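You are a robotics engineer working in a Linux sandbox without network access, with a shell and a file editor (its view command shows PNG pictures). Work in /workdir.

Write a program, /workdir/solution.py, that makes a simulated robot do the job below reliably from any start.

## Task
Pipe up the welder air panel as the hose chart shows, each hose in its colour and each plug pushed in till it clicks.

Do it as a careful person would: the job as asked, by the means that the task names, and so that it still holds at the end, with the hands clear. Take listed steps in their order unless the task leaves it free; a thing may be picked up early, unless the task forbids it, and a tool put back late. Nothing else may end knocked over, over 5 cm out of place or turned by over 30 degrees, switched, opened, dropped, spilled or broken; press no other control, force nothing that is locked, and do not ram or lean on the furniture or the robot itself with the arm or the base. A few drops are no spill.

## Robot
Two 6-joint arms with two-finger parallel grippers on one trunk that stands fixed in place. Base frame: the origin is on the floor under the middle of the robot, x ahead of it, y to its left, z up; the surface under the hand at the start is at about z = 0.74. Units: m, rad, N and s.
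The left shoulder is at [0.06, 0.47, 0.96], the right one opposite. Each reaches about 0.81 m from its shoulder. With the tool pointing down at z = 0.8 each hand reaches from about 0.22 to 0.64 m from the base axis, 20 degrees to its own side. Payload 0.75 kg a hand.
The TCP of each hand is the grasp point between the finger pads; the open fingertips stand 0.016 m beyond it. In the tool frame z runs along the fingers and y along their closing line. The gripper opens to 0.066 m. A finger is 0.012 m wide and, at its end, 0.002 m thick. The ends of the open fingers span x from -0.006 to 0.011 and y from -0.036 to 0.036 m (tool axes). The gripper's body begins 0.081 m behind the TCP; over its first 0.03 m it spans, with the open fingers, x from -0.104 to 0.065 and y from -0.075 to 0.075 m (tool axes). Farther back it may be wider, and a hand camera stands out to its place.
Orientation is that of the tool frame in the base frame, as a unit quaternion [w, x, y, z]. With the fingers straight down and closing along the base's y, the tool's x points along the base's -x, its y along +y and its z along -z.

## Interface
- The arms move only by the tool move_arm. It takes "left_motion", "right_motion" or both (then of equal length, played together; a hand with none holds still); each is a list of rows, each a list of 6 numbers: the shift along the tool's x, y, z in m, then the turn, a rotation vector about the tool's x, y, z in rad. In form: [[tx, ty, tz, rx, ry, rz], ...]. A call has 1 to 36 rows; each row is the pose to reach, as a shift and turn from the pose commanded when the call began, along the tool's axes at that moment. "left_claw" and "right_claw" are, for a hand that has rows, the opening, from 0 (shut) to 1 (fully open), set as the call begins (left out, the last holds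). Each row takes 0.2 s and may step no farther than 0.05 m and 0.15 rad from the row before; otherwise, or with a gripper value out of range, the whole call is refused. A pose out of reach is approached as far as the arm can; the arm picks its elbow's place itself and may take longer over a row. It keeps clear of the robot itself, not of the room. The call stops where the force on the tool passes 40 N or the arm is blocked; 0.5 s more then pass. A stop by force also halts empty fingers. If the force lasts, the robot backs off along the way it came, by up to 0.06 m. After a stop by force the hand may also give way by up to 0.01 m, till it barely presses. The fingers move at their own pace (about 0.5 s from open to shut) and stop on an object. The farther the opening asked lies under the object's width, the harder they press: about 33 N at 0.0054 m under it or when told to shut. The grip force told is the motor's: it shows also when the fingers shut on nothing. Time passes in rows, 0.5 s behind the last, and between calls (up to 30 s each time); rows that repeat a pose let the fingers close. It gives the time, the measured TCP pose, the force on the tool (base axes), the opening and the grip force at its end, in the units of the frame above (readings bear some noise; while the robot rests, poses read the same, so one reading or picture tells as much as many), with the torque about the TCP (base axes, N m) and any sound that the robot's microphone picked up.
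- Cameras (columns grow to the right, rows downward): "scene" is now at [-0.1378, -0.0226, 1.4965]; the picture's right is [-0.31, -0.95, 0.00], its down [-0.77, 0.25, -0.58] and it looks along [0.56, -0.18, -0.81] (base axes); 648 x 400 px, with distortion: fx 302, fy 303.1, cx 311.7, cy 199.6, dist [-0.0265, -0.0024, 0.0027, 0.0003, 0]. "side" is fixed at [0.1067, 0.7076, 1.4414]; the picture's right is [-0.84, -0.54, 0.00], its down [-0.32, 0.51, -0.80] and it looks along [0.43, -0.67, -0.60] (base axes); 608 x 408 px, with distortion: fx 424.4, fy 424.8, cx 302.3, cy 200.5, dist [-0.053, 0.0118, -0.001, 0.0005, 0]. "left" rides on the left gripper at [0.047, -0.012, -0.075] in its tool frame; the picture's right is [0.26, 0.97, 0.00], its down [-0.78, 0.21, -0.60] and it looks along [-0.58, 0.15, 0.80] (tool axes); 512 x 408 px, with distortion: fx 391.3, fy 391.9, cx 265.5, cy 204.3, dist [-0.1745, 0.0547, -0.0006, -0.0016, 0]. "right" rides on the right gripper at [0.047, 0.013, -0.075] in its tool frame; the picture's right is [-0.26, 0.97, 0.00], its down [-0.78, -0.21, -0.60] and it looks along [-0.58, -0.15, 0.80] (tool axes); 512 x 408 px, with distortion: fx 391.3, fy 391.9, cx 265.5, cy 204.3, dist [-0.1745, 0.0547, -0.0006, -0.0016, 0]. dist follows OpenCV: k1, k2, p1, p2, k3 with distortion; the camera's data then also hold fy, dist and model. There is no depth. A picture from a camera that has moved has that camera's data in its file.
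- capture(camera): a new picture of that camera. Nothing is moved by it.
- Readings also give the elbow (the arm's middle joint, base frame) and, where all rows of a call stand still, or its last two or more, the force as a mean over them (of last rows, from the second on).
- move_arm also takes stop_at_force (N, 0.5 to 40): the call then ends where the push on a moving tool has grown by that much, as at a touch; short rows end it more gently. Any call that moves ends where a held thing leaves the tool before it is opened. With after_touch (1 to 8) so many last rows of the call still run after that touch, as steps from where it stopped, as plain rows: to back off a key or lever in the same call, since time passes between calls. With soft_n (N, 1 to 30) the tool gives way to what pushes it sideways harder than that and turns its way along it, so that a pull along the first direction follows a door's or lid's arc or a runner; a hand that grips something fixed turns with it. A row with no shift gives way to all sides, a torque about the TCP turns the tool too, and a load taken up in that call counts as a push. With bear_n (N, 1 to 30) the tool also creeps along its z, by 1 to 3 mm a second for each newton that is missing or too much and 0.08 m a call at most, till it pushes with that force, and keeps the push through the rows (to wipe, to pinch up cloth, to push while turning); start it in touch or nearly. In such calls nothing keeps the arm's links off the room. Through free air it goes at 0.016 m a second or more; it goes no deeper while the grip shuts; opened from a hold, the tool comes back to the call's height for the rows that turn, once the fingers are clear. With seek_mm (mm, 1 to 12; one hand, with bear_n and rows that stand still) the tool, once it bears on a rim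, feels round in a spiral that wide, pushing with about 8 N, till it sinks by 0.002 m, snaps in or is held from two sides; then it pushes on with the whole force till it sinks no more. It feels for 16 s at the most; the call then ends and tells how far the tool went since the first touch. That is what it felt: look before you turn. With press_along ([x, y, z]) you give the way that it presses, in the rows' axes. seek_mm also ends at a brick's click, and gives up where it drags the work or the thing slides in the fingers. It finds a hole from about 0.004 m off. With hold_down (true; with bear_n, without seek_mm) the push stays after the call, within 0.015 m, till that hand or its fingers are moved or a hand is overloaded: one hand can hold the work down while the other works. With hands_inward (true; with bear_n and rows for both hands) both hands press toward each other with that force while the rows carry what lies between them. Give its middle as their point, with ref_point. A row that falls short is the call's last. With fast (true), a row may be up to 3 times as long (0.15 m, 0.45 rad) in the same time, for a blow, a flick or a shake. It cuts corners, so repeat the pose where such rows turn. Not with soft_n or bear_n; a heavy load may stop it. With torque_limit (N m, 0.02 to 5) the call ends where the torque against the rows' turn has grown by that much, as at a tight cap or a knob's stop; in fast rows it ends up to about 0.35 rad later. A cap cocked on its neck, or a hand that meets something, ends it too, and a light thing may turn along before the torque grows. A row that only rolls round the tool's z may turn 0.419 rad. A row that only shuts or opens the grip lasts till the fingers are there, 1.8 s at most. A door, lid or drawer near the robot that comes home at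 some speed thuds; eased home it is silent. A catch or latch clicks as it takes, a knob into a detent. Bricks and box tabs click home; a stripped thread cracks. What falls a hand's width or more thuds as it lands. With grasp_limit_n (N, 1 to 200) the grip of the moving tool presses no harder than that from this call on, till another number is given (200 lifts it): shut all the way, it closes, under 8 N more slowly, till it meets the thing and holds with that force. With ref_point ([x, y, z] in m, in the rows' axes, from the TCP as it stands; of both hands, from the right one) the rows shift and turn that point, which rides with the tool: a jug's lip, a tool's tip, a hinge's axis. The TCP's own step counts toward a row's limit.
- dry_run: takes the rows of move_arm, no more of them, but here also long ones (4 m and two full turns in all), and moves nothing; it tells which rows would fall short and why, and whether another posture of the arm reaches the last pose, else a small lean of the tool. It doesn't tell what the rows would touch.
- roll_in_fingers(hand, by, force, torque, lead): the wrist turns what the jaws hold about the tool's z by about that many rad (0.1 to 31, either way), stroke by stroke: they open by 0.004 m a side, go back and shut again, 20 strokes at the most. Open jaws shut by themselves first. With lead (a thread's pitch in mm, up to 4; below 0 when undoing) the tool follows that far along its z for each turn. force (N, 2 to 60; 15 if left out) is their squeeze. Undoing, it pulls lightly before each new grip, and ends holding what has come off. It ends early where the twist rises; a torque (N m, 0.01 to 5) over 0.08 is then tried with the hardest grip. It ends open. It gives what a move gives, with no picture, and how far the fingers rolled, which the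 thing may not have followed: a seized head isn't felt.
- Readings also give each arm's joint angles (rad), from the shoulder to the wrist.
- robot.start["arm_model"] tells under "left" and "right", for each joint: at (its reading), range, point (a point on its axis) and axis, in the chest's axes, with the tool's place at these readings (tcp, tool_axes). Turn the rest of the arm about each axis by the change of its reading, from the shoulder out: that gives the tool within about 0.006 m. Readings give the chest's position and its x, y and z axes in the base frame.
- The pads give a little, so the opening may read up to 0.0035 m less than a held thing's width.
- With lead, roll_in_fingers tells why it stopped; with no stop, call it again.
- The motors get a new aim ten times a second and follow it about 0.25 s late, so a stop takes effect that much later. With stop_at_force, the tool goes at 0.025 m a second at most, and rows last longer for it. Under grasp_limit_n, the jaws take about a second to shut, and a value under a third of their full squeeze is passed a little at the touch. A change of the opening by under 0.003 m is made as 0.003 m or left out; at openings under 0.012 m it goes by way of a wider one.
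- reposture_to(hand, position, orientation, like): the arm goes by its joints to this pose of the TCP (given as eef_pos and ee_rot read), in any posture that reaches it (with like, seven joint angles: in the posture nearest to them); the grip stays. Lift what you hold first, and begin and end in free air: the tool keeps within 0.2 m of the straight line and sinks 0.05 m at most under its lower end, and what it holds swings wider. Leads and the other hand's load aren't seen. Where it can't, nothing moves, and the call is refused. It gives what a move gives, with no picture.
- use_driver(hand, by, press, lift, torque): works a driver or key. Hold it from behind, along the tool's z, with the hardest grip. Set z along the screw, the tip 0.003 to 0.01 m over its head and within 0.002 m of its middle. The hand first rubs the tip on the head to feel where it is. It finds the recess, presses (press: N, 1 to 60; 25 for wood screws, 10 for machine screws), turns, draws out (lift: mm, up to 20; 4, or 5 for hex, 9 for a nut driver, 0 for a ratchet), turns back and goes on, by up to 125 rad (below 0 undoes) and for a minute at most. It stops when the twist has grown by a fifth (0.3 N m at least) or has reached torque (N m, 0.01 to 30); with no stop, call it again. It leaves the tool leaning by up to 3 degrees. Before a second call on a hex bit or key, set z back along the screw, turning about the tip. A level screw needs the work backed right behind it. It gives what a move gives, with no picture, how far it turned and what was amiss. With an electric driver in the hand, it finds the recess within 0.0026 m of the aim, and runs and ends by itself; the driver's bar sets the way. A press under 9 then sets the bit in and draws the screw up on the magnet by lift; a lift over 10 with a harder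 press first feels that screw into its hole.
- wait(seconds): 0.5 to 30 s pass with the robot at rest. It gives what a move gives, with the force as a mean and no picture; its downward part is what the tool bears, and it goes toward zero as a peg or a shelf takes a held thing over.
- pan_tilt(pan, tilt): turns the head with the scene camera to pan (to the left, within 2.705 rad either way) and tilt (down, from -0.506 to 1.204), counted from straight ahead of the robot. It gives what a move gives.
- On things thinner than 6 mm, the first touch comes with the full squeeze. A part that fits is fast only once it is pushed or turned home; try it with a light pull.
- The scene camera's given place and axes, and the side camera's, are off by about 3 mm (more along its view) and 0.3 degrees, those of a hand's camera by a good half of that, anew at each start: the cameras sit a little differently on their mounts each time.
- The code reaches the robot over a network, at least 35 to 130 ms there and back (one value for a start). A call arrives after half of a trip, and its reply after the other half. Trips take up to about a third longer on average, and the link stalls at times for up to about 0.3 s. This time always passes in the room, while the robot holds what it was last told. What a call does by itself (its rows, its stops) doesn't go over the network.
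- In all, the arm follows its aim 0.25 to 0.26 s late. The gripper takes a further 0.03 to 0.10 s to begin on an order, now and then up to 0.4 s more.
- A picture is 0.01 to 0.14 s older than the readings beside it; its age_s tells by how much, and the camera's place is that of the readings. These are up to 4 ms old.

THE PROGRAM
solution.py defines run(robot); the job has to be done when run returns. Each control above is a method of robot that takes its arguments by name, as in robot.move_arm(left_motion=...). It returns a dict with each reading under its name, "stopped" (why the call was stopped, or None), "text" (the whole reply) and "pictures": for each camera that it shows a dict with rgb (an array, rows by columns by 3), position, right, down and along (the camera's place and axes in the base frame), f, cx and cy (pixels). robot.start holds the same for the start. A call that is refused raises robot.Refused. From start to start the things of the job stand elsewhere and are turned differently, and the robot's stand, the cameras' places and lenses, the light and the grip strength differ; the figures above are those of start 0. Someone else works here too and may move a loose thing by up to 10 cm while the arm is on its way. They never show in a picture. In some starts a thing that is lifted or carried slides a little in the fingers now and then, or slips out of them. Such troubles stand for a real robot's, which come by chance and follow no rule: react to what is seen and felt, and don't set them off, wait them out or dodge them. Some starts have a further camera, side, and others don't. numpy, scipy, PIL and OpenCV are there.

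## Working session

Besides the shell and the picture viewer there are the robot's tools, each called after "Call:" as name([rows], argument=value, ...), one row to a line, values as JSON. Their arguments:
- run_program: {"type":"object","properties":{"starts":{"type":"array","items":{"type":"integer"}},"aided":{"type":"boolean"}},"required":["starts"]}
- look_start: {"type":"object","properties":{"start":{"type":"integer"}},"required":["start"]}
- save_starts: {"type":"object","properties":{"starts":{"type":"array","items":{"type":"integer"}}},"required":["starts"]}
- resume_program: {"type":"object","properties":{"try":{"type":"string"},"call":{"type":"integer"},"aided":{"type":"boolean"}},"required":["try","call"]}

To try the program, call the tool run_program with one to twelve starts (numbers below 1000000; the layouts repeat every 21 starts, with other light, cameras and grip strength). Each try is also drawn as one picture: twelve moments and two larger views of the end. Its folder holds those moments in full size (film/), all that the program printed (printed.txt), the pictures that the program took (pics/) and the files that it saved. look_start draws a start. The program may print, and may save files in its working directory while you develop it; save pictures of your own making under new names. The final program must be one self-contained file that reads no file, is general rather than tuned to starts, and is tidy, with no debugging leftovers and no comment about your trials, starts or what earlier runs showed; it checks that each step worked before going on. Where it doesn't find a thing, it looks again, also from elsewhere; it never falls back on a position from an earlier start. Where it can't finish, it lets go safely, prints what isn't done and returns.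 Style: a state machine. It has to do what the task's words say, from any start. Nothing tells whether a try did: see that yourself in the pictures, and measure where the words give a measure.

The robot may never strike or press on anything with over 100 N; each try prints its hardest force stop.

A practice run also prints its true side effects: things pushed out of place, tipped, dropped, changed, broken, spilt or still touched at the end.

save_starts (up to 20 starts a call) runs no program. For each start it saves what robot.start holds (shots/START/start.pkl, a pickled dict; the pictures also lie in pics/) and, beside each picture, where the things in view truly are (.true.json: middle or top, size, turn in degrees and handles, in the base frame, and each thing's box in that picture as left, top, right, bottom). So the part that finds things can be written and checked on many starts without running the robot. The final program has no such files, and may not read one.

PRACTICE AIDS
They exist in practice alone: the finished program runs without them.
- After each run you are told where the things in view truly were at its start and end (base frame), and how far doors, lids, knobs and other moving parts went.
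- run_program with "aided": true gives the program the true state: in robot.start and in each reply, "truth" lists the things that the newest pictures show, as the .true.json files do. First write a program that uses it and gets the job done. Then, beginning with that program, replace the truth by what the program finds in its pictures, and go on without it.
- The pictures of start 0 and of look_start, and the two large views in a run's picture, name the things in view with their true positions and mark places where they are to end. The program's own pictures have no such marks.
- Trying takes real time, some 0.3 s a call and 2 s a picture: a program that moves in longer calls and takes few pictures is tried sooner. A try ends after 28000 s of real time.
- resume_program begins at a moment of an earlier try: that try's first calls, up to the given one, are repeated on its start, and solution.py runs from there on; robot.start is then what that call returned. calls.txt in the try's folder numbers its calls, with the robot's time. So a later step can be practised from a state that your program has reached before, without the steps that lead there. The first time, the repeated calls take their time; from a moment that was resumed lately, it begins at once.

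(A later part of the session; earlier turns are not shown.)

```bash
cd /workdir; cat src/c_arm.py; cat dev/tail.py; cat dev/lib.py
```

```text
# ---------------------------------------------------------------- the arms

class Chain:
    """The kinematics of one arm: swing, lift and elbow, then a wrist of twist, bend and spin."""

    USED = [0, 1, 3, 4, 5, 6]

    def __init__(self, model, chest, side):
        points = np.vstack([model["point"], model["tcp"]])[[1, 3, 5, 7]] + chest
        self.signs = np.array([-side, 1, 1, -side, 1, -side])
        self.low, self.high = np.array(model["range"])[self.USED].T
        self.shoulder = points[0]
        self.upper, self.fore, self.hand = np.linalg.norm(np.diff(points, axis=0), axis=1)
        upper = (points[1] - points[0]) @ turn(UP * self.signs[0] * model["at"][0])
        self.crank = np.arctan2(upper[0], upper[2]) - model["at"][1]

    def forward(self, joints):
        swing, lift, elbow, twist, bend, spin = joints * self.signs
        base = turn(UP * swing)
        upper, fore = base @ turn(LEFT * (lift + self.crank)), base @ turn(LEFT * (lift + elbow))
        axes = fore @ turn(UP * twist) @ turn(LEFT * bend) @ turn(UP * spin)
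        return pose(axes, self.shoulder + self.upper * upper[:, 2] + self.fore * fore[:, 2] + self.hand * axes[:, 2])

    def inverse(self, tool, branch):
        """The joint angles for a tool pose with the wrist bent to this side (1 or -1), or None."""
        wrist = tool[:3, 3] - self.hand * tool[:3, 2] - self.shoulder
        span = np.linalg.norm(wrist)
        if not 0.05 < span < self.upper + self.fore:
            return None
        swing, slope = np.arctan2(wrist[1], wrist[0]), np.arccos(wrist[2] / span)
        excess = (self.upper ** 2 - self.fore ** 2) / span
        lift = slope - np.arccos((span + excess) / (2 * self.upper)) - self.crank
        pitch = slope + np.arccos((span - excess) / (2 * self.fore))
        rest = (turn(UP * swing) @ turn(LEFT * pitch)).T @ tool[:3, :3]
        twist = np.arctan2(branch * rest[1, 2], branch * rest[0, 2])
        spin = np.arctan2(branch * rest[2, 1], -branch * rest[2, 0])
        bend = branch * np.arccos(np.clip(rest[2, 2], -1, 1))
        return self.signs * [swing, lift, pitch - lift, twist, bend, spin]


class Calibration:
    """A Kalman filter over the panel's place and, per arm, its joints' errors and its camera's seat.

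    A joint's error is a lasting zero and a play that changes as the arm moves.
    """

    PANEL = np.array([8 * MM, 7 * MM, 0.012, 0.5 * MM])
    ZEROS = np.array([0.025, 0.01, 0.01, 0.05, 0.04, 0.05])
    PLAY = np.array([0.0015, 0.0015, 0.0015, 0.003, 0.003, 0.003])
    SEAT = np.array([2 * MM] * 3 + [0.003] * 3)

    def __init__(self, panel):
        self.state = np.concatenate([panel, np.zeros(36)])
        self.spread = np.diag(np.concatenate([self.PANEL] + [self.ZEROS, self.PLAY, self.SEAT] * 2) ** 2)
        self.postures = dict.fromkeys(HANDS, np.zeros(6))

    @property
    def panel(self):
        return Panel(*self.state[:4])

    @staticmethod
    def slots(arm):
        return np.append(np.arange(4), 4 + 18 * HANDS.index(arm.hand) + np.arange(18))

    def errors(self, arm):
        return self.state[self.slots(arm)[4:16]].reshape(2, 6).sum(0)

    def frames(self, arm, values=None):
        """The true poses of the arm's tool and camera."""
        values = self.state[self.slots(arm)] if values is None else values
        tool = arm.chain.forward(arm.joints + values[4:10] + values[10:16])
        return tool, tool @ pose(turn(values[19:22]), values[16:19]) @ arm.mount

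    def fade(self, arm):
        """Forgets the play as far as the arm has moved since its last picture."""
        kept = 0.95 * np.exp(-np.linalg.norm(arm.joints - self.postures[arm.hand]) / 0.5)
        play = self.slots(arm)[10:16]
        self.postures[arm.hand] = arm.joints
        self.state[play] *= kept
        self.spread[play] *= kept
        self.spread[:, play] *= kept
        self.spread[play, play] += (1 - kept ** 2) * self.PLAY ** 2

    def learn(self, arm, view):
        """Learns from the rings in a hand picture; gives the ports whose rings it has used."""
        slots = self.slots(arm)
        prior, spread = self.state[slots], self.spread[np.ix_(slots, slots)]

        def expected(values):
            ports, camera = Panel(*values[:4]).ports, self.frames(arm, values)[1]
            distances = np.linalg.norm(ports - camera[:3, 3], axis=1)
            return np.column_stack([view.project(ports, camera), np.log(distances)]).ravel()

        def fit(rings):
            rows = np.concatenate([3 * port + np.arange(3) for port in rings])
            readings = np.concatenate([ring[0] for ring in rings.values()])
            noise, values = block_diag(*[ring[1] for ring in rings.values()]), prior
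            for _ in range(3):
                slopes = jacobian(expected, values)[rows]
                surprise = readings - expected(values)[rows] + slopes @ (values - prior)
                weight = np.linalg.inv(slopes @ spread @ slopes.T + noise)
                values = prior + spread @ slopes.T @ weight @ surprise
            return surprise @ weight @ surprise, slopes, weight, surprise

        panel = self.panel
        seen = [(spot[0], measure_ring(view, panel, place(panel.frame, np.append(0, spot))))
                for spot in spot_rings(view, panel)]
        seen = [(across, ring) for across, ring in seen if ring is not None]
        namings = set()
        for shift in np.arange(-0.05, 0.051, 0.004):
            misses = np.abs(np.array([across + shift for across, _ in seen])[:, None] - Panel.SIDEWAYS)
            namings.add(tuple((k, row.argmin()) for k, row in enumerate(misses) if row.min() < 0.012))
        fits = []
        for naming in namings - {()}:
            rings = {port: seen[k][1] for k, port in naming}
            cost, *rest = fit(rings)
            if cost < 25 + 8 * len(rings):
                fits.append((cost - 20 * len(rings), rings, rest))
        if not fits:
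            return []
        _, rings, (slopes, weight, surprise) = min(fits, key=lambda entry: entry[0])
        gain = self.spread[:, slots] @ slopes.T @ weight
        self.state = self.state + gain @ surprise
        self.spread = self.spread - gain @ slopes @ self.spread[slots]
        return sorted(rings)


class Arm:
    """One arm: what it reads, where it truly is, what it holds, and moves in true poses."""

    # How far each joint gives way to a torque, in rad per N m.
    GIVE = np.array([4.7, 3.6, 2.5, 16, 4.5, 30]) * 1e-3

    def __init__(self, robot, hand):
        self.robot, self.hand = robot, hand
        self.side = 1 if hand == "left" else -1
        self.chain = Chain(robot.start["arm_model"][hand], robot.start["chest position"], self.side)
        self.calibration = self.held = None
        self.clicked = False
        self.take(robot.start)
        self.aim, self.astray = self.read, True
        self.mount = np.linalg.inv(self.read) @ View(robot.start["pictures"][hand]).frame

    def take(self, reply):
        w, x, y, z = reply[self.hand + "_ee_rot"]
        self.branch = 1 if reply[self.hand + "_joint angles"][5] > 0 else -1
        self.read = pose(Rotation.from_quat([x, y, z, w]).as_matrix(), reply[self.hand + "_eef_pos"])
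        self.gap, self.clock = reply[self.hand + "_finger_gap"], reply["clock"]
        self.force = np.array(reply[self.hand + "_ft_force"])
        self.listen(reply)

    def listen(self, reply):
        """Notes whether a plug has clicked home, and has not popped out again."""
        heard = str(reply.get("heard"))
        self.clicked = (self.clicked or "snap" in heard or "click" in heard) and "pop" not in heard

    @property
    def joints(self):
        return self.chain.inverse(self.read, self.branch)

    @property
    def errors(self):
        return np.zeros(6) if self.calibration is None else self.calibration.errors(self)

    @property
    def tool(self):
        return self.chain.forward(self.joints + self.errors)

    def lags(self, joints):
        """How far friction and weight make each joint trail its aim when it rises and when it falls."""
        lever = self.chain.upper * np.sin(joints[1] + self.chain.crank)
        return 1e-3 * np.array([[4, 1 - 25 * lever, 0.5, 2, 5, 1.5], [-4, -24 - 95 * lever, -11.5, -2, -4, -1.5]])

    def give(self, force, point):
        """How far each joint gives way when this point of the tool presses with this force."""
        return self.GIVE * (force @ jacobian(lambda joints: place(self.chain.forward(joints), point), self.joints + self.errors))

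    def solve(self, goal, branch):
        """The joint readings at which the tool is truly at goal, or None if the arm works badly there."""
        joints = self.chain.inverse(goal, branch)
        if joints is None:
            return None
        joints = joints - self.errors
        inside = np.all((joints > self.chain.low + 0.04) & (joints < self.chain.high - 0.04))
        return joints if inside and joints[2] > 0.6 and branch * joints[4] > 0.2 and abs(joints[3]) < 2.5 else None

    def resting(self, joints):
        """The pose to command so that the arm comes to rest at these joint readings."""
        return self.chain.forward(joints + self.lags(joints).mean(0))

    def jump(self, joints):
        """Goes to a posture by the joints, after which the commanded pose is known exactly."""
        if joints is None:
            raise Trouble("the pose is out of reach")
        aim = self.resting(joints)
        x, y, z, w = Rotation.from_matrix(aim[:3, :3]).as_quat().tolist()
        reply = self.robot.reposture_to(hand=self.hand, position=aim[:3, 3].tolist(), orientation=[w, x, y, z],
                                        like=np.insert(joints, 2, 0).tolist())
        self.take(reply)
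        self.aim, self.astray = aim, False
        if reply["stopped"]:
            self.aim, self.astray = self.resting(self.joints), True
            raise Trouble("the arm was stopped: " + str(reply["stopped"]))

    def send(self, aims, opening=None):
        """Commands read poses, one a row."""
        steps = [np.linalg.inv(self.aim) @ aim for aim in aims]
        order = {self.hand + "_motion": [np.append(step[:3, 3], turn_vector(step[:3, :3])).tolist() for step in steps]}
        if opening is not None:
            order[self.hand + "_claw"] = float(np.clip(opening / FULL_OPENING, 0, 1))
        reply = self.robot.move_arm(**order)
        self.take(reply)
        self.aim = aims[-1]
        if "now the measured one" in reply["text"]:
            self.aim, self.astray = self.resting(self.joints), True
        return reply

    @property
    def lead(self):
        """How far each joint's aim is ahead of it now."""
        return self.chain.inverse(self.aim, self.branch) - self.joints

    def slide(self, goal, lead, pulse=False):
        """One short step to a true pose with this lead, which is exact while no joint turns back.

        A pulse stays there for a moment only and takes the step back.
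        """
        joints = self.chain.inverse(goal, self.branch)
        if joints is None:
            raise Trouble("the pose is out of reach")
        aim = self.chain.forward(joints - self.errors + lead)
        aims = [between(self.aim, aim, share) for share in shares(self.aim, aim, 0.04, 0.12)]
        return self.send(aims + [aim, aim] + aims[::-1] + [self.aim] if pulse else aims)

    def grip(self, opening):
        self.send([self.aim] * 2, opening)

    def path(self, goals, step):
        """Joint angles along straight lines through true poses; bad stretches are bridged by the joints."""
        stations, tool = [self.joints], self.tool
        for goal in goals:
            for share in shares(tool, goal, step, 0.12):
                joints = self.solve(between(tool, goal, share), self.branch)
                if joints is not None:
                    count = int(np.abs(joints - stations[-1]).max() / 0.2) + 1
                    stations += list(np.linspace(stations[-1], joints, count + 1)[1:])
            tool = goal
        if joints is None:
            raise Trouble("the pose is out of reach")
        return stations

    def move(self, goals, step=0.028, opening=None):
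        """Moves the tool through true poses, leading each joint by its lag."""
        stations = self.path(goals, step)
        way, aims = np.zeros(6), [self.aim]
        for before, joints in zip(stations, stations[1:]):
            way = np.where(np.abs(joints - before) > 7e-4, np.sign(joints - before), way)
            rising, falling = self.lags(joints)
            aim = self.chain.forward(joints + (rising * (1 + way) + falling * (1 - way)) / 2)
            aims += [between(aims[-1], aim, share) for share in shares(aims[-1], aim, 0.048, 0.145)]
        for first in range(1, len(aims), 36):
            reply = self.send(aims[first:first + 36], opening)
            if reply["stopped"]:
                break
        return reply

    def travel(self, goals, **options):
        """A move through free air, which has to arrive."""
        reply = self.move(goals, **options)
        if reply["stopped"]:
            raise Trouble("the move was stopped: " + str(reply["stopped"]))
        if np.linalg.norm((self.tool - goals[-1])[:3, 3]) > 0.02:
            self.astray = True
            raise Trouble("the hand did not arrive")

    def feel(self, goals):
        """Goes down through true poses in short steps, until the fingers stand on something."""
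        for goal in goals:
            before = self.aim
            self.slide(goal, self.lead)
            if self.force[2] > 9 or self.astray:
                break
        if self.force[2] > 9 and not self.astray:
            self.send([before])

    def look(self, hidden=()):
        """A picture from the hand's camera, placed where it truly is, with these plugs blanked out.

        It also measures how the held plug lies between the fingers.
        """
        reply = self.robot.capture(camera=self.hand)
        self.listen(reply)
        view = View(reply["pictures"][self.hand])
        self.read = view.frame @ np.linalg.inv(self.mount)
        self.calibration.fade(self)
        view.tool, view.frame = self.calibration.frames(self)
        for side in (-1, 1):
            view.hide(place(view.tool, (FINGER + [0, self.gap / 2, 0]) * [1, side, 1]), 4)
        held = [] if self.held is None else [fit_held(view, self.held).moved(view.tool)]
        view.bare = view.open.copy()
        for plug in held + list(hidden):
            for corners in plug.hulls():
                view.hide(corners, 1)
        before = view.frame
        view.rings = self.calibration.learn(self, view)
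        view.tool, view.frame = self.calibration.frames(self)
        for plug in held:
            self.held = plug.moved(np.linalg.inv(view.tool) @ view.frame @ np.linalg.inv(before))
        return view


def shares(first, second, step, angle):
    """Equal parts of the way between two poses, none longer than step or turning more than angle."""
    spin = np.linalg.norm(turn_vector(first[:3, :3].T @ second[:3, :3]))
    count = int(np.ceil(max(np.linalg.norm((second - first)[:3, 3]) / step, spin / angle, 1e-6)))
    return np.arange(1, count + 1) / count




# ---- development recorder ----
import pickle as _pk, time as _tm, traceback as _tb
_inner_run = run
_LIMIT = LIMIT_PLACEHOLDER
_REC = None
def _n(v, k=1000, d=1): return '[' + ' '.join('%.*f' % (d, k * x) for x in np.ravel(v)) + ']'
def _show(p): return '%s %s yaw %.0f pitch %.0f s %.2f' % (p.colour, _n(p.seam), np.degrees(np.arctan2(p.axis[1], p.axis[0])), np.degrees(np.arcsin(p.axis[2])), p.score)
class _Rec:
    def __init__(s, robot):
        s._r = robot; s.start = robot.start; s.Refused = robot.Refused; s.log = []; s.clock = 0; s.views = {}; s.truth = []; s.job = None; s.f = None
        s._add('start', {}, robot.start)
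    def _add(s, name, kw, r):
        d = {k: v for k, v in r.items() if k != 'pictures'}
        d['pictures'] = {c: {k: (v if k != 'rgb' else cv2.imencode('.png', v)[1].tobytes()) for k, v in p.items()} for c, p in r.get('pictures', {}).items()}
        s.log.append((name, kw, d)); s.clock = r.get('clock', s.clock)
        if name == 'capture': s.truth = [t for t in r.get('truth', []) if 'plug' in t['name']]
    def __getattr__(s, name):
        f = getattr(s._r, name)
        def g(**kw):
            r = f(**kw); s._add(name, kw, r)
            ex = [l for l in r['text'].split(chr(10)) if not l.startswith(('clock', 'left_', 'right_', 'chest', 'head', 'taken', 'stops so far')) and 'allow a turn' not in l]
            if ex or name != 'move_arm' and kw.get('camera') not in HANDS: print('    #%d' % (len(s.log) - 1), name, kw.get('camera', ''), ' | '.join(ex))
            return r
        return g
def _true(p):
    T = [t for t in _REC.truth if np.linalg.norm(np.array(t['centre']) - p.seam) < 0.02]
    if not T: return ''
    t = min(T, key=lambda t: np.linalg.norm(np.array(t['centre']) - p.seam)); a = heading(np.radians(t['yaw'] + 90), np.radians(90 - t['tilt']))
    return ' TRUE d%s yaw %.0f pitch %.0f' % (_n(p.seam - np.array(t['centre']) + 0.001 * a), (t['yaw'] + 270) % 360 - 180, 90 - t['tilt'])
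def _wrap(cls, name, after=None, before=None):
    f = getattr(cls, name)
    def g(self, *a, **k):
        if before:
            r = before(self, *a, **k)
            if r is not None: return r
        r = f(self, *a, **k)
        if after: after(self, r, *a, **k)
        return r
    setattr(cls, name, g)
def _state(name):
    def b(j):
        _REC.job = j
        if name == 'choose' and (_LIMIT < 16 and sum(e.seated for e in j.ends) >= _LIMIT or _REC.clock > 85 * _LIMIT + 60): return State.FINISH
        p = j.way
        print('%s %s t=%.0f #%d' % (name.upper(), '%s%d' % (j.end.colour, j.end.port) if name != 'choose' and j.end else '', _REC.clock, len(_REC.log) - 1), ('%s b%d tilt %.2f roll %.2f skew %.1f open %.0f cost %.1f at %s%s' % (p.arm.hand[0], p.branch, p.tilt, p.roll, p.skew, p.opening * 1000, p.cost, _loc(j.end.plug), (' leash %.0f' % (p.leash * 1000) if p.leash else '') + (' RECALLED' if j.end.recalled else '') + ('' if j.step is None else ' land %s over %d' % (_loc(j.step.landing), j.step.port is not None and (j.step.landing.seam - j.step.goal.seam)[1] * (j.end.partner.port - j.end.port) > 0)))) if name == 'grasp' else 'roll %.2f' % j.roll if name == 'align' else '')
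    _wrap(Job, name, before=b)
def _loc(p): return '%s/%.0f/%.0f s%.2f' % (_n(_REC.job.panel.local(p.seam) + [0, 0, PORT_HEIGHT], d=0), np.degrees(np.arctan2(p.axis[1], p.axis[0])), np.degrees(np.arcsin(p.axis[2])), p.score)
for _s in State:
    if _s is not State.DONE: _state(_s.name.lower())
def _moved(a, r, goals, **k):
    g = goals[-1]
    print('    move', a.hand[0], _n(g[:3, 3], d=0), 'err', _n((a.tool - g)[:3, 3]), 'F', _n(a.force, 1, 0), 'gap %.1f' % (a.gap * 1000), 'q', _n(a.joints, 1, 2))
_wrap(Arm, 'move', _moved)
def _gave(a, r, force, point): _REC.f = np.linalg.norm(force)
_wrap(Arm, 'give', _gave)
def _slid(a, r, goal, lead, pulse=False):
    if a.held is None: return print('    feel err', _n((a.tool - goal)[:3, 3]), 'z %.1f' % (1000 * a.tool[2, 3]), 'F', _n(a.force, 1, 0))
    print('    push tip', _n(_REC.job.tip_error()), 'F', _n(a.force, 1), 'gap %.1f' % (a.gap * 1000), 'f %s' % ('%.0f' % _REC.f if _REC.f is not None else '-')); _REC.f = None
_wrap(Arm, 'slide', _slid)
def _looked(a, v, hidden=()):
    j = _REC.job; i = len(_REC.log) - 1
    _REC.views[i] = dict(frame=v.frame, tool=v.tool, gap=a.gap, hand=a.hand, panel=a.calibration.state[:4].copy(), state=a.calibration.state.copy(), held=a.held and (a.held.colour, a.held.seam, a.held.axis, a.held.score), seated=[(e.colour, e.port) for e in j.ends if e.seated], end=j.end and (j.end.colour, j.end.port))
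    print('  #%d look rings %s' % (i, [int(r) for r in v.rings]), '' if a.held is None else 'held %s pitch %.1f yaw %.1f s %.2f tip %s%s' % (_n(a.held.at(GRIP_STATION) - GRIP), np.degrees(np.arctan2(a.held.axis[2], -a.held.axis[0]) - j.way.tilt), np.degrees(a.held.axis[1]), a.held.score, _n(j.tip_error()), _true(a.held.moved(v.tool))))
_wrap(Arm, 'look', _looked)
def _noted(j, r, view, colours=None):
    for e in j.ends:
        if e.__dict__.pop('_new', 0): print('      %s%d' % ('*' if e is j.end else ' ', e.port), e.colour, _loc(e.plug), 'SEATED' if e.seated else '', _true(e.plug))
_wrap(Job, 'note', _noted)
_wrap(End, 'see', lambda e, r, p: setattr(e, '_new', 1))
_wrap(Job, 'set_down', lambda j, r: print('    laid', _loc(j.end.plug)))
_wrap(Arm, 'grip', lambda a, r, o: print('    grip gap %.1f' % (a.gap * 1000), 'force', _REC.log[-1][2].get(a.hand + '_gripper_force')))
_fip = find_in_port
def find_in_port(view, colour, panel, port):
    p = _fip(view, colour, panel, port)
    print('      NOTE port %d %s' % (port, colour), 'none' if p is None else 'depth %.1f s%.2f' % (1000 * (panel.depth(p, port) - SEATED_DEPTH), p.score))
    return p
EXTRA_PLACEHOLDER
def run(robot):
    import sys
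    global _REC
    _REC = rec = _Rec(robot); t = _tm.time(); out = sys.stdout; sys.stdout = open('trace.txt', 'w'); np.set_printoptions(suppress=True, linewidth=200); err = ''
    try:
        _inner_run(rec)
        rec.capture(camera='scene')
    except Exception:
        print(_tb.format_exc()); err = _tb.format_exc()[-300:]
    finally:
        _pk.dump(rec.log, open('log.pkl', 'wb')); _pk.dump(rec.views, open('views.pkl', 'wb')); sys.stdout.close(); sys.stdout = out
        print('NOT' if not all(e.seated for e in rec.job.ends) else 'ALL', 'seated', sum(e.seated for e in rec.job.ends), 'setbacks', sum(e.setbacks for e in rec.job.ends), 'clock %.0f real %.0f' % (rec.clock, _tm.time() - t), err)
import sys,glob,pickle,time,json
sys.path.insert(0,'/workdir/dev')
import importlib.util
open('/workdir/dev/_core.py','w').write(''.join(open(f).read() for f in sorted(glob.glob('/workdir/src/[a-z]_*.py'))))
from _core import *
from mont import mont
np.set_printoptions(precision=4,suppress=True,linewidth=170)
def loadlog(d): return pickle.load(open(('/workdir/runs/'+d if '/' not in d else d)+'/log.pkl','rb'))
def pic(entry,c=None):
    ps=entry[2]['pictures']; c=c or list(ps)[0]; p=dict(ps[c])
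    p['rgb']=cv2.imdecode(np.frombuffer(p['rgb'],np.uint8),1); return p
class Fake:
    def __init__(s,start): s.start=start
def bgr(view): return np.ascontiguousarray((view.rgb[...,::-1]*255).astype(np.uint8))
def draw(im,view,plug,k=1,text=None):
    pts,_,c=outline(plug,view.eye); pts=place(pose(upright(plug.axis),plug.seam),pts)
    for u,cc in zip(view.project(pts),c): cv2.circle(im,tuple(np.round(((u+.5)*k-.5)*8).astype(int)),8,(255,0,255) if cc else (255,255,0),-1,cv2.LINE_AA,3)
    cv2.putText(im,text or '%.2f'%plug.score,tuple((view.project(plug.seam)*k+[15,0]).astype(int)),0,0.5,(0,0,255),1)
def tplugs(truth):
    out=[]
    for t in truth:
        if 'plug' in t['name']:
            a=heading(np.radians(t['yaw']+90),np.radians(90-t['tilt'])); out.append(Plug(t['name'].split()[0],np.array(t['centre'])-0.001*a,a))
    return out
def views(run):
    V=pickle.load(open('/workdir/runs/%s/views.pkl'%run,'rb'))
    class D(dict):
        def __getitem__(s,i):
            import copy; v=copy.copy(dict.__getitem__(s,i)); v.rgb=v.rgb.astype(np.float32)/255; v.smooth=cv2.GaussianBlur(v.rgb,(0,0),0.6); v.open=v.open.astype(np.float32); v.maps={}; return v
    return D(V)
def crop(view,centre,half=(70,95),k=3):
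    c=np.round(centre).astype(int); im=(np.clip(view.rgb[...,::-1]*1.3,0,1)**0.75*255).astype(np.uint8)
    im=cv2.copyMakeBorder(im,200,200,200,200,0)[c[1]+200-half[1]:c[1]+200+half[1],c[0]+200-half[0]:c[0]+200+half[0]]
    im=cv2.resize(im,None,fx=k,fy=k,interpolation=cv2.INTER_CUBIC); o=c-np.array(half)
    def dot(us,col,r=8):
        for u in np.reshape(us,(-1,2)): cv2.circle(im,tuple(np.round(((u-o+.5)*k-.5)*8).astype(int).tolist()),r,col,-1,cv2.LINE_AA,3)
    return im,dot

def overlay(v,p,half=(60,85),k=3,text=''):
    im,dot=crop(v,v.project(p.at(-0.004)),half,k); pts,_,cc=outline(p,v.eye); u=v.project(place(pose(upright(p.axis),p.seam),pts)); vis=v.visible(u)
    dot(u[vis&cc],(255,0,255),10); dot(u[vis&~cc],(255,255,0),10); dot(u[~vis],(0,0,255),6); cv2.putText(im,text,(3,16),0,0.55,(0,255,255),2); return im

def views(run):
    return pickle.load(open('/workdir/runs/%s/views.pkl'%run,'rb'))
_LOGS={}
def getview(run,i,hide=True):
    if run not in _LOGS: _LOGS[run]=(loadlog(run),views(run))
    L,V=_LOGS[run]; d=V[i]; v=View(pic(L[i])); v.frame,v.tool,v.rings=d['frame'],d['tool'],[]; panel=Panel(*d['panel'])
    for side in (-1,1): v.hide(place(v.tool,(FINGER+[0,d['gap']/2,0])*[1,side,1]),4)
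    if hide:
        for c,p in d['seated']:
            for corners in panel.seated(c,p).hulls(): v.hide(corners,1)
    return v,panel,d
def noted(run,colour=None):
    import re
    out=[]; i=None
    for l in open('/workdir/runs/%s/trace.txt'%run):
        m=re.match(r'\s+#(\d+) look',l)
        if m: i=int(m.group(1))
        m=re.match(r'\s+(\*?)(\d+) (\w+) \[(\S+) (\S+) (\S+)\]/(\S+)/(\S+) s(\S+)',l)
        if m and colour in (None,m.group(3)): out.append((i,m.group(3),np.array([float(m.group(k)) for k in (4,5,6)]),float(m.group(7)),float(m.group(8)),float(m.group(9))))
    return out
def asplug(panel,c,loc,yaw,pitch): return Plug(c,place(panel.frame,loc*MM-[0,0,PORT_HEIGHT]),heading(np.radians(yaw),np.radians(pitch)))
```

```bash
cd /workdir; ls runs/020_start94 runs/020_start94/film runs/020_start96/film; cd dev; cat t.sh; ./t.sh 020_start94 | tail -70 | cut -c1-200
```

```text
runs/020_start94:
calls.txt
film
film.png
log.pkl
pics
printed.txt
solution.py
trace.txt
views.pkl

runs/020_start94/film:
00_0s.png
01_61s.png
02_123s.png
03_212s.png
04_332s.png
05_509s.png
06_772s.png
07_962s.png
08_1188s.png
09_1461s.png
10_1803s.png
11_2107s.png

runs/020_start96/film:
00_0s.png
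01_64s.png
02_131s.png
03_205s.png
04_331s.png
05_508s.png
06_783s.png
07_1024s.png
08_1268s.png
09_1485s.png
10_1830s.png
11_2126s.png
#!/bin/bash
python tr.py "$@" | sed 's/\]o0/]/; s/ \[[0-9]* [a-z]* [-0-9.]* s[0-9.]*\]//g' | cut -c1-150

blue0 t=56 #21 l 0.00 c0.0 at [-130 294 8]/15/6 s0.99 leash 97 >[-140 448 8] g4.3
red12 t=93 #40 r 0.00 c0.0 at [-129 -169 7]/35/2 s0.99 leash 103 >[-140 -488 8] g4.3
black5 t=139 #61 l 0.25 c1.3 at [-44 -25 7]/-1/0 s0.96 leash 109 >[-140 168 8] g5.0
yellow4 t=173 #79 l 0.00 c0.2 at [-121 132 7]/-26/0 s0.97 leash 115 >[-140 248 8] g5.0
green10 t=214 #99 r 0.65 c0.2 at [-84 31 7]/13/1 s0.95 >[-71 13 8] g14.8 {0.5,0.7>18.1 f41/14!}
green8 t=251 #130 r 0.65 r0.06 c0.8 at [-26 -79 7]/-14/0 s0.93 g14.8 {-0.2,-0.1>16.4 f41/14!}
yellow9 t=302 #165 r 0.00 c0.0 at [-183 -97 9]/67/11 s0.95 leash 97 >[-140 -312 8] g4.7
yellow11 t=330 #181 r 0.55 r-0.12 c1.8 at [-139 -283 8]/6/1 s0.95 >[-56 -281 8]o1 g14.8 {0.4,0.0>16.9 f32/13!}
 RECALL yellow9 t=363 #211
yellow11 t=376 #215 r 0.55 c0.0 at [-11 -171 50]/-0/0 s0.90 RECALLED g14.8 {?,?>-1.8 f22/-5 pop}
 SET_DOWN yellow11 t=385 #225
yellow11 t=398 #232 r 0.00 c0.0 at [-118 -135 7]/-8/1 s0.98 leash 103 >[-140 -312 8] g4.3
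yellow11 t=429 #250 r b-1 0.75 c2.5 at [-146 -247 8]/22/1 s0.93 >[-40 -261 8]o1 g14.8 {-0.7,0.4>17.5 f32/12!}
yellow9 t=465 #280 r 0.55 r0.06 c0.4 at [-81 -301 8]/-49/-0 s0.97 g14.8 {1.0,-0.5>16.0 f32/16!}
blue13 t=506 #314 r b-1 0.85 c3.5 at [-66 -359 8]/18/-0 s0.83 >[-55 -365 7] g14.4 {-0.3,0.3>15.4 f32/12!}
blue14 t=544 #344 r 0.65 r-0.06 c1.4 at [-44 -415 8]/-23/1 s0.94 g14.8 {-0.1,0.5>17.1 f24/13!}
red15 t=577 #372 r 0.00 c0.1 at [-142 -280 7]/28/-4 s0.99 leash 91 >[-140 -472 7] g4.0
 !t=609 #390 plan: there is no room for the fingers
red15 t=621 #394 r b-1 0.75 c4.3 at [-135 -446 8]/3/1 s0.90 >[-55 -461 7]o1 g14.8 {0.2,-0.5>14.2 f24/14!}
red12 t=656 #423 r 0.55 c0.3 at [-124 -503 8]/-62/0 s0.95 g14.8 {-0.1,-0.4>16.5 f24/14!}
black6 t=695 #452 l 0.55 o21 c4.4 at [-154 245 7]/10/1 s0.74 >[-71 193 7] g14.4 {1.1,0.5>17.6 f32/17 STOP!}
black5 t=731 #481 l 0.55 r-0.06 o21 c2.4 at [-136 261 6]/71/2 s0.79 g14.8 {-1.0,0.3>17.4 f41/13!}
yellow7 t=777 #515 l 0.25 k-0.4 o22 c11.2 at [-36 174 7]/29/1 s0.98 leash 73 >[-140 248 7] g0.0
 !t=777 #515 grasp: the fingers closed to 0.0 mm
 !t=791 #528 plan: there is no room for the fingers x3
yellow4 t=820 #539 l 0.25 k-0.4 o22 c15.8 at [-21 132 8]/30/0 s0.95 leash 85 >[-140 272 7] g4.7
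yellow4 t=848 #556 l 0.65 r0.06 c1.0 at [-139 245 7]/-7/-0 s0.96 >[-71 301 7]o1 g14.8 {-0.4,-0.0>16.4 f32/15!}
yellow7 t=882 #587 l 0.65 c0.5 at [-85 368 8]/60/1 s0.97 g14.4 {1.2,-0.8>15.7 f24/16!}
red2 t=918 #616 l 0.55 r0.06 c0.6 at [-164 309 6]/9/2 s0.98 >[-40 345 7] g14.8 {-1.6,0.1>16.4 f24/14!}
red1 t=950 #645 l 0.55 c1.0 at [-149 395 6]/70/2 s0.99 g14.8 {-0.5,0.1>15.5 f24/13!}
 !t=982 #673 plan: there is no room for the fingers
blue0 t=997 #679 l b-1 0.65 r-0.12 o21 c15.3 at [-139 469 7]/-21/-5 s0.84 >[-48 451 7]o1 g4.3
 !t=997 #679 grasp: the fingers closed to 4.3 mm
blue0 t=1020 #692 l 0.25 c13.0 at [-109 475 8]/-14/-3 s0.86 >[-55 461 7]o1 g14.8 {0.4,-0.6>16.3 f24/16!}
 RECALL blue3 t=1052 #722
blue0 t=1062 #726 l 0.55 r0.24 c1.5 at [-11 351 50]/-0/1 s0.85 RECALLED g14.8 {?,?>5.4 f22/-8 pop}
 SET_DOWN blue0 t=1072 #736
blue0 t=1085 #743 l 0.00 c0.3 at [-127 360 7]/3/-0 s0.98 leash 79 >[-140 448 7] g4.0
 !t=1117 #785 find: the plug was not found x3
 !t=1214 #827 plan: there is no room for the fingers
 !t=1214 #847 find: the plug was not found x30
```

```bash
cd /workdir/dev; cat td.py; grep -n "RELAY" ../runs/020_start94/trace.txt | tail; grep -n "RELAY" ../runs/020_start96/trace.txt | tail
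```

```text
from lib import *
# td.py cols run:look ... : top-down rectified picture of a look
ims=[]
for a in sys.argv[2:]:
    run,i=a.split(':'); i=int(i); run=run if '_' in run else '020_start'+run
    v,panel,d=getview(run,i,False); c=panel.local(v.on_plane(v.centre,np.array([0,0,0.74]),UP))
    xs=c[0]+np.arange(0.17,-0.2,-0.001); ys=c[1]+np.arange(0.2,-0.2,-0.001)
    P=place(panel.frame,np.stack(np.broadcast_arrays(xs[:,None],ys[None],-0.044),-1)); u=v.project(P)
    ok=(u>=0).all(-1)&(u<v.size).all(-1); im=(np.clip(sample(v.rgb,u)[...,::-1]*1.1,0,1)**0.9*255*ok[...,None]).astype(np.uint8)[:370,:400].copy()
    cv2.putText(im,'%s c %.0f %.0f'%(a[-8:],1000*c[0],1000*c[1]),(5,360),0,0.55,(255,0,255),2); ims.append(im)
c=int(sys.argv[1])
while len(ims)%c: ims.append(ims[0]*0)
cv2.imwrite('/workdir/pics/a.png',np.vstack([np.hstack(ims[k:k+c]) for k in range(0,len(ims),c)]))
70:RELAY blue0 t=63 #29 
105:RELAY red12 t=101 #49 
142:RELAY black5 t=147 #69 
178:RELAY yellow4 t=181 #87 
315:RELAY yellow9 t=309 #173 
437:RELAY yellow11 t=406 #240 
647:RELAY red15 t=585 #380 
946:RELAY yellow4 t=828 #548 
1286:RELAY blue0 t=1093 #751 
80:RELAY red12 t=72 #30 
115:RELAY blue0 t=122 #50 
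148:RELAY blue13 t=158 #68 
186:RELAY yellow4 t=201 #89 
222:RELAY black6 t=239 #108 
1011:RELAY red12 t=883 #614 
1117:RELAY red12 t=972 #675 
```

View /workdir/runs/020_start94/film/11_2107s.png

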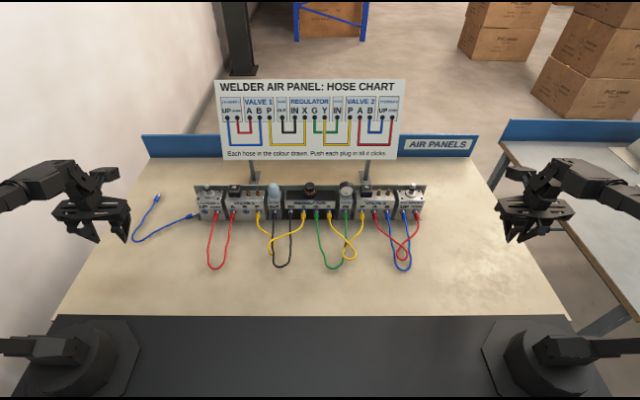

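View /workdir/runs/020_start96/film/11_2126s.png

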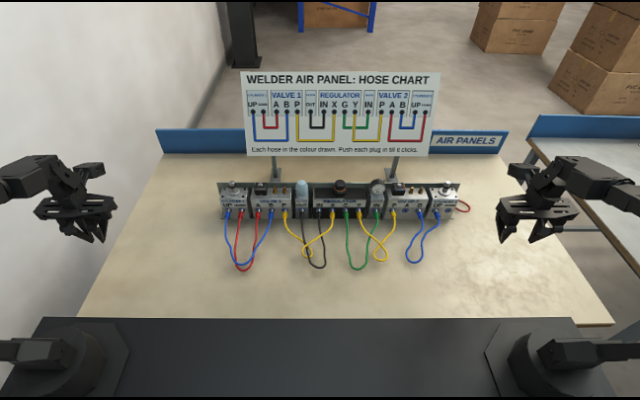

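```bash
cd /workdir/dev; ./t.sh 020_start96 | tail -30 | cut -c1-200; sed -n 1280,1345p ../runs/020_start94/trace.txt | cut -c1-170
```

```text
green10 t=302 #149 r 0.65 r-0.24 c0.6 at [-12 -118 50]/1/-1 s0.81 g14.8 <#157   heard:!> {?,?>16.6 f27/7}
green8 t=320 #164 r 0.65 r-0.12 k-0.2 o32 c2.9 at [-31 -2 8]/31/0 s1.00 g15.0 {-0.0,-0.8>17.5 f41/14! STOP}
black6 t=360 #196 r 0.55 c0.3 at [-133 121 8]/18/1 s0.72 >[-32 143 8] g14.7 {-0.4,-0.4>17.6 f32/17!}
black5 t=401 #228 l 0.65 r-0.06 c1.3 at [-52 209 7]/38/2 s0.83 g15.0 {-0.8,0.6>17.5 f41/17!}
yellow4 t=442 #260 l 0.55 c0.0 at [-134 220 7]/0/1 s1.00 >[-32 251 8]o1 g14.7 {0.7,-0.8>15.0 f24/16!}
yellow7 t=482 #292 l 0.75 k-0.2 o32 c9.9 at [-82 288 7]/46/0 s0.91 g15.0 {-0.1,-0.3>0.5 f6/19} {0.1,0.3>14.2 f41/17 STOP STOP!}
red2 t=536 #338 l 0.65 r0.06 c0.5 at [-79 341 7]/3/0 s0.96 >[-48 355 8] g14.8 {-0.2,-0.1>16.0 f24/13!}
red1 t=569 #367 l 0.55 r-0.12 c1.3 at [-54 358 7]/33/2 s1.03 g14.8 {-0.3,0.3>16.6 f32/14!}
blue0 t=610 #398 l 0.55 r-0.06 c1.0 at [-189 420 7]/-58/2 s0.91 >[-63 471 8]o1 g14.6 {-1.7,0.3>16.7 f24/14!}
blue3 t=645 #426 l 0.55 c0.0 at [-79 448 8]/67/-12 s0.99 g14.8 {0.8,-0.4>17.4 f41/14}
blue3 t=685 #458 l 0.55 c0.0 at [-15 214 49]/-1/0 s0.80 g14.8 {?,?>17.6 f48/6!}
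yellow11 t=713 #476 r 0.55 r-0.06 k-0.2 o32 c2.5 at [-131 -230 8]/6/1 s1.01 >[-63 -291 8]o1 g15.0 {-0.5,-0.5>17.5 f41/17!}
yellow9 t=752 #508 r 0.55 c0.1 at [-148 -335 8]/-73/-3 s0.96 g14.6 {0.3,-0.1>17.9 f32/15!}
blue13 t=791 #540 r b-1 0.85 c4.0 at [-21 -290 8]/19/2 s0.87 >[-40 -345 8] g14.8 {0.4,-0.0>16.6 f32/13!}
blue14 t=829 #571 r 0.55 r-0.06 c3.8 at [-52 -340 7]/-24/0 s0.93 g14.8 {0.1,0.2>15.8 f24/12!}
 !t=859 #599 plan: there is no room for the fingers x3
red12 t=876 #607 r 0.00 c0.2 at [-180 -615 8]/-101/-2 s1.01 leash 115 >[-140 -488 8] g4.6
red12 t=912 #627 r 0.00 c0.1 at [-149 -405 7]/64/2 s0.82 leash 85 >[-140 -448 8] g0.0
 !t=912 #627 grasp: the fingers closed to 0.0 mm
red15 t=942 #652 r 0.25 c1.4 at [-280 -318 9]/117/1 s1.02 leash 115 >[-140 -472 8] <#655   right hand out of reach, approached as far as the arm can: 
 !t=942 #652 grasp: the fingers were held up
 !t=948 #652 recover: the hand did not arrive
red12 t=964 #666 r 0.25 c1.8 at [-280 -318 8]/117/-1 s0.96 leash 97 >[-140 -448 8] g4.3
 !t=972 #666 relay: the pose is out of reach
 SET_DOWN red12 t=978 #676
red15 t=1020 #697 r 0.55 r0.06 c3.3 at [-149 -637 8]/-110/0 s0.90 >[-28 -411 8]o1 g0.0
 !t=1020 #697 grasp: the fingers closed to 0.0 mm
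red15 t=1042 #712 r 0.35 c3.2 at [-35 -558 8]/-85/0 s1.02 >[-28 -411 8]o1 g0.0
 !t=1042 #712 grasp: the fingers closed to 0.0 mm
 !t=1053 #742 find: the plug was not found x35
    feel err [-0.3 -1.2 0.4] z 766.6 F [3 -1 4]
    feel err [-2.1 0.9 -0.3] z 761.9 F [-1 0 3]
    feel err [-2.9 1.9 -1.9] z 757.8 F [-5 3 4]
    feel err [-0.8 1.0 -1.0] z 756.7 F [-6 3 4]
    feel err [-0.3 0.0 0.9] z 756.6 F [-6 4 10]
    grip gap 4.0 force 33.4
RELAY blue0 t=1093 #751 
    move l [392 394 1028] err [-1.4 -0.7 -1.8] F [-7 2 -5] gap 4.0 q [0.24 -0.05 1.74 -0.03 1.44 0.20]
    move l [322 474 763] err [2.7 0.1 1.9] F [3 -1 4] gap 4.0 q [-0.00 0.26 2.43 -0.03 0.42 -0.04]
    grip gap 24.1 force 0.1
    move l [323 474 880] err [-1.5 0.3 -1.8] F [-1 -1 -6] gap 24.1 q [-0.00 -0.11 2.35 -0.03 0.87 -0.04]
FIND blue0 t=1103 #755 
    move l [292 455 912] err [-0.2 0.7 -0.5] F [8 -1 -1] gap 65.5 q [0.08 -0.28 2.39 -0.03 1.01 0.04]
  #757 look rings [0] 
       3 blue [-98 427 7]/-0/2 s0.97  
      *0 blue [-106 504 7]/11/1 s0.96  
CHOOSE  t=1104 #757 
FIND blue0 t=1104 #757 
    move l [333 409 911] err [-1.9 1.8 -1.1] F [-7 2 -2] gap 65.5 q [0.23 -0.12 2.24 -0.03 1.00 0.18]
  #759 look rings [0] 
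      *0 blue [-78 430 7]/-4/1 s0.97  
       3 blue [-84 517 7]/12/1 s0.95  
CHOOSE  t=1107 #759 
PLAN blue0 t=1107 #759 
APPROACH blue0 t=1107 #759 
    #760 reposture_to  
    move l [400 435 889] err [1.3 -1.3 1.6] F [8 -2 -5] gap 65.5 q [0.15 -0.13 2.66 0.17 -0.27 -0.18]
    move l [423 434 784] err [-0.6 0.7 2.2] F [-5 -0 5] gap 38.5 q [0.14 0.41 2.60 0.04 -0.75 -0.04]
  #763 look rings [] 
      *0 blue [-17 428 7]/-19/1 s0.92  
    move l [400 435 859] err [2.3 -0.6 1.5] F [7 -0 -6] gap 38.5 q [0.14 0.01 2.68 0.09 -0.44 -0.09]
CHOOSE  t=1117 #764 
FIND blue0 t=1117 #764 
    #765 reposture_to  
    move l [445 382 911] err [-1.5 -1.2 -0.8] F [-9 3 -1] gap 65.5 q [0.24 0.23 1.79 -0.03 1.11 0.88]
  #767 look rings [] 
    move l [389 518 911] err [0.2 0.9 0.4] F [9 0 -0] gap 65.5 q [-0.13 0.04 2.04 -0.04 1.04 -0.76]
  #769 look rings [0] 
    move l [388 370 911] err [-1.5 0.6 -1.0] F [-8 2 -2] gap 65.5 q [0.31 0.07 2.01 -0.03 1.04 0.32]
  #771 look rings [0] 
    move l [296 402 911] err [1.6 -1.2 0.2] F [8 -3 0] gap 65.5 q [0.30 -0.22 2.34 -0.03 1.00 0.56]
  #773 look rings [] 
    move l [305 589 911] err [-3.4 -1.6 -0.2] F [-6 -3 0] gap 65.5 q [-0.44 -0.15 2.27 -0.03 1.01 -0.81]
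  #775 look rings [0] 
    move l [305 290 911] err [-2.2 0.7 -0.4] F [-7 4 -1] gap 65.5 q [0.65 -0.04 2.15 -0.04 1.02 0.52]
  #777 look rings [0, 3] 
    move l [456 549 911] err [-2.8 -1.5 -1.8] F [-9 -2 -2] gap 65.5 q [-0.18 0.25 1.76 -0.03 1.11 0.30]
  #779 look rings [] 
    move l [439 308 911] err [-4.0 2.6 -2.2] F [-9 4 -1] gap 65.5 q [0.42 0.27 1.73 -0.03 1.13 -0.21]
  #781 look rings [3] 
    move l [355 711 911] err [-0.9 -2.6 -0.6] F [-7 -6 -1] gap 65.5 q [-0.67 0.18 1.85 -0.03 1.09 -0.80]
  #783 look rings [] 
    move l [374 111 911] err [-2.4 0.8 -1.7] F [-7 8 -2] gap 65.5 q [0.87 0.48 1.40 -0.03 1.25 1.31]
  #785 look rings [0, 3] 
find, blue plug for port 1: the plug was not found
RECOVER blue0 t=1148 #785 
CHOOSE  t=1148 #785 
FIND blue0 t=1148 #785 
    move l [346 516 911] err [-0.8 -0.5 0.9] F [-8 -2 -3] gap 65.5 q [-0.14 -0.09 2.20 -0.03 1.02 -0.51]
  #787 look rings [0] 
    move l [318 543 911] err [0.8 0.0 0.2] F [9 2 -0] gap 65.5 q [-0.26 -0.16 2.27 -0.03 1.00 -0.33]
  #789 look rings [] 
    move l [336 408 911] err [-1.0 0.3 -0.5] F [-7 2 -2] gap 65.5 q [0.23 -0.11 2.22 -0.03 1.01 0.69]
  #791 look rings [] 
    move l [255 525 911] err [1.1 1.2 2.2] F [9 2 -1] gap 65.5 q [-0.26 -0.38 2.47 -0.03 1.04 -0.73]
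  #793 look rings [0] 
```

```bash
cd /workdir/dev; cat d1.py; awk 'NR>=985 && NR<=1260' ../runs/020_start96/trace.txt | grep -v "move \|feel \|reposture" | cut -c1-140
```

```text
import sys,re
run,col,lo,hi=sys.argv[1],sys.argv[2],float(sys.argv[3]),float(sys.argv[4]); ports=sys.argv[5:]; t=0; i=0; out=[]
for l in open('/workdir/runs/%s/trace.txt'%run):
    m=re.search(r' t=(\d+) #',l)
    if m: t=int(m.group(1))
    if not lo<=t<=hi: continue
    m=re.match(r'\s+#(\d+) look',l)
    if m: i=m.group(1); first=True
    m=re.match(r'\s+\*?(\d+) %s (\[.*?)\s*$'%col,l)
    if m and m.group(1) in ports:
        if first: out.append('t%d #%s'%(t,i)); first=False
        out[-1]+='  '+m.group(1)+m.group(2)
    if re.match(r'(GRASP|RELAY|SET_DOWN) %s(%s) '%(col,'|'.join(ports)),l): out.append(' '.join(l.split()[:3]))
print('\n'.join(out))
       12 red [-180 -615 8]/-103/2 s0.84  
      *15 red [-162 -567 8]/-62/0 s0.84  
CHOOSE  t=868 #603 
PLAN red15 t=868 #603 
plan, red plug for port 16: there is no room for the fingers
RECOVER red15 t=868 #603 
CHOOSE  t=868 #603 
FIND red12 t=868 #603 
  #605 look rings [] 
      *12 red [-180 -615 8]/-103/-0 s0.94  
       15 red [-162 -567 8]/-62/0 s0.80  
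CHOOSE  t=871 #605 
PLAN red12 t=871 #605 
APPROACH red12 t=871 #605 
  #607 look rings [] 
      *12 red [-180 -615 8]/-101/-2 s1.01  
       15 red [-162 -567 8]/-62/1 s0.81  
GRASP red12 t=876 #607 r b1 tilt 0.00 roll 0.00 skew 0.0 open 27 cost 0.2 at [-180 -615 8]/-101/-2 s1.01 leash 115 land [-140 -488 8]/0/0 s0
    grip gap 4.6 force 33.1
RELAY red12 t=883 #614 
    grip gap 24.4 force 0.1
FIND red12 t=896 #618 
  #620 look rings [] 
      *12 red [-161 -416 8]/71/1 s0.69  
       15 red [-205 -393 8]/68/3 s0.95  
CHOOSE  t=896 #620 
FIND red15 t=896 #620 
  #622 look rings [15] 
       12 red [-156 -413 8]/68/1 s0.98  
      *15 red [-227 -367 8]/81/-0 s1.00  
CHOOSE  t=899 #622 
PLAN red15 t=899 #622 
APPROACH red15 t=899 #622 
  #624 look rings [] 
       12 red [-149 -405 7]/64/2 s0.82  
      *15 red [-299 -330 8]/115/0 s0.86  
CHOOSE  t=907 #625 
PLAN red12 t=907 #625 
APPROACH red12 t=907 #625 
  #627 look rings [] 
GRASP red12 t=912 #627 r b1 tilt 0.00 roll 0.00 skew 0.0 open 27 cost 0.1 at [-149 -405 7]/64/2 s0.82 leash 85 land [-140 -448 8]/0/0 s0.00 
    grip gap 0.0 force 25.7
grasp, red plug for port 13: the fingers closed to 0.0 mm
RECOVER red12 t=920 #636 
    grip gap 23.9 force 0.1
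CHOOSE  t=924 #638 
FIND red12 t=924 #638 
  #640 look rings [15] 
  #642 look rings [12, 15] 
       15 red [-281 -318 9]/117/3 s0.78  
  #644 look rings [] 
  #646 look rings [15] 
      *12 red [-280 -318 8]/116/-1 s0.94  
CHOOSE  t=931 #646 
FIND red15 t=931 #646 
  #648 look rings [12, 15] 
       12 red [-280 -318 8]/117/-0 s0.98  
  #650 look rings [12, 15] 
      *15 red [-280 -318 9]/117/1 s1.02  
CHOOSE  t=936 #650 
PLAN red15 t=936 #650 
APPROACH red15 t=936 #650 
  #652 look rings [] 
GRASP red15 t=942 #652 r b1 tilt 0.25 roll 0.00 skew 0.0 open 27 cost 1.4 at [-280 -318 9]/117/1 s1.02 leash 115 land [-140 -472 8]/0/0 s0.0
    #655 move_arm  right hand out of reach, approached as far as the arm can: row 1 (row 1: the arm would meet the robot's body; short by 0.
    #656 move_arm  right hand out of reach, approached as far as the arm can: row 1 (row 1: the arm would meet the robot's body; short by 0.
    #657 move_arm  right hand out of reach, approached as far as the arm can: row 1 (row 1: the arm would meet the robot's body; short by 0.
    #658 move_arm  right hand out of reach, approached as far as the arm can: row 1 (row 1: the arm would meet the robot's body; short by 0.
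    #659 move_arm  right hand out of reach, approached as far as the arm can: row 1 (row 1: the arm would meet the robot's body; short by 0.
grasp, red plug for port 16: the fingers were held up
RECOVER red15 t=948 #659 
    grip gap 30.9 force 0.0
recover, red plug for port 16: the hand did not arrive
CHOOSE  t=952 #661 
FIND red12 t=952 #661 
  #664 look rings [15] 
      *12 red [-280 -318 8]/117/-1 s0.96  
CHOOSE  t=958 #664 
PLAN red12 t=958 #664 
APPROACH red12 t=958 #664 
  #666 look rings [] 
       15 red [-348 -336 8]/126/1 s0.72  
GRASP red12 t=964 #666 r b1 tilt 0.25 roll 0.00 skew 0.0 open 27 cost 1.8 at [-280 -318 8]/117/-1 s0.96 leash 97 land [-140 -448 8]/0/0 s0.0
    grip gap 4.3 force 33.3
RELAY red12 t=972 #675 
relay, red plug for port 13: the pose is out of reach
RECOVER red12 t=978 #676 
SET_DOWN red12 t=978 #676 
    grip gap 24.4 force 0.0
    laid [-100 -408 8]/64/0 s0.00
CHOOSE  t=985 #679 
FIND red15 t=985 #679 
  #681 look rings [15] 
       12 red [-129 -396 8]/106/-0 s1.02  
  #683 look rings [12, 15] 
       12 red [-129 -396 9]/105/0 s1.02  
  #685 look rings [] 
  #687 look rings [15] 
       12 red [-129 -395 8]/110/-1 s0.97  
      *15 red [-320 -538 8]/-162/-0 s1.02  
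CHOOSE  t=995 #687 
PLAN red15 t=995 #687 
APPROACH red15 t=995 #687 
  #690 look rings [] 
      *15 red [-257 -605 8]/-136/-1 s0.90  
CHOOSE  t=1004 #691 
FIND red12 t=1004 #691 
  #693 look rings [15] 
      *12 red [-131 -391 8]/149/0 s0.94  
CHOOSE  t=1008 #693 
FIND red15 t=1008 #693 
  #695 look rings [15] 
       12 red [-132 -390 8]/158/-0 s0.93  
      *15 red [-149 -637 8]/-110/0 s0.90  
CHOOSE  t=1012 #695 
PLAN red15 t=1012 #695 
APPROACH red15 t=1012 #695 
  #697 look rings [] 
GRASP red15 t=1020 #697 r b1 tilt 0.55 roll 0.06 skew 0.0 open 27 cost 3.3 at [-149 -637 8]/-110/0 s0.90 land [-28 -411 8]/-8/0 s0.00 over 1
    grip gap 0.0 force 25.9
grasp, red plug for port 16: the fingers closed to 0.0 mm
RECOVER red15 t=1028 #705 
    grip gap 23.7 force 0.0
CHOOSE  t=1031 #707 
FIND red15 t=1031 #707 
  #709 look rings [] 
      *15 red [-35 -558 8]/-85/0 s1.02  
CHOOSE  t=1035 #709 
PLAN red15 t=1035 #709 
APPROACH red15 t=1035 #709 
  #712 look rings [] 
GRASP red15 t=1042 #712 r b1 tilt 0.35 roll 0.00 skew 0.0 open 27 cost 3.2 at [-35 -558 8]/-85/0 s1.02 land [-28 -411 8]/-8/0 s0.00 over 1
    grip gap 0.0 force 25.1
grasp, red plug for port 16: the fingers closed to 0.0 mm
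RECOVER red15 t=1049 #720 
    grip gap 23.9 force 0.1
CHOOSE  t=1053 #722 
FIND red15 t=1053 #722 
  #724 look rings [] 
  #726 look rings [15] 
  #728 look rings [] 
  #730 look rings [] 
  #732 look rings [12, 15] 
  #734 look rings [] 
  #736 look rings [15] 
  #738 look rings [] 
  #740 look rings [12, 15] 
  #742 look rings [] 
find, red plug for port 16: the plug was not found
RECOVER red15 t=1084 #742 
CHOOSE  t=1084 #742 
FIND red15 t=1084 #742 
  #744 look rings [15] 
  #746 look rings [15] 
  #748 look rings [15] 
  #750 look rings [12, 15] 
  #752 look rings [15] 
  #754 look rings [15] 
  #756 look rings [12] 
  #758 look rings [] 
  #760 look rings [12] 
  #762 look rings [] 
find, red plug for port 16: the plug was not found
RECOVER red15 t=1116 #762 
CHOOSE  t=1116 #762 
FIND red15 t=1116 #762 
  #764 look rings [15] 
  #766 look rings [15] 
  #768 look rings [12, 15] 
  #770 look rings [] 
  #772 look rings [12, 15] 
```

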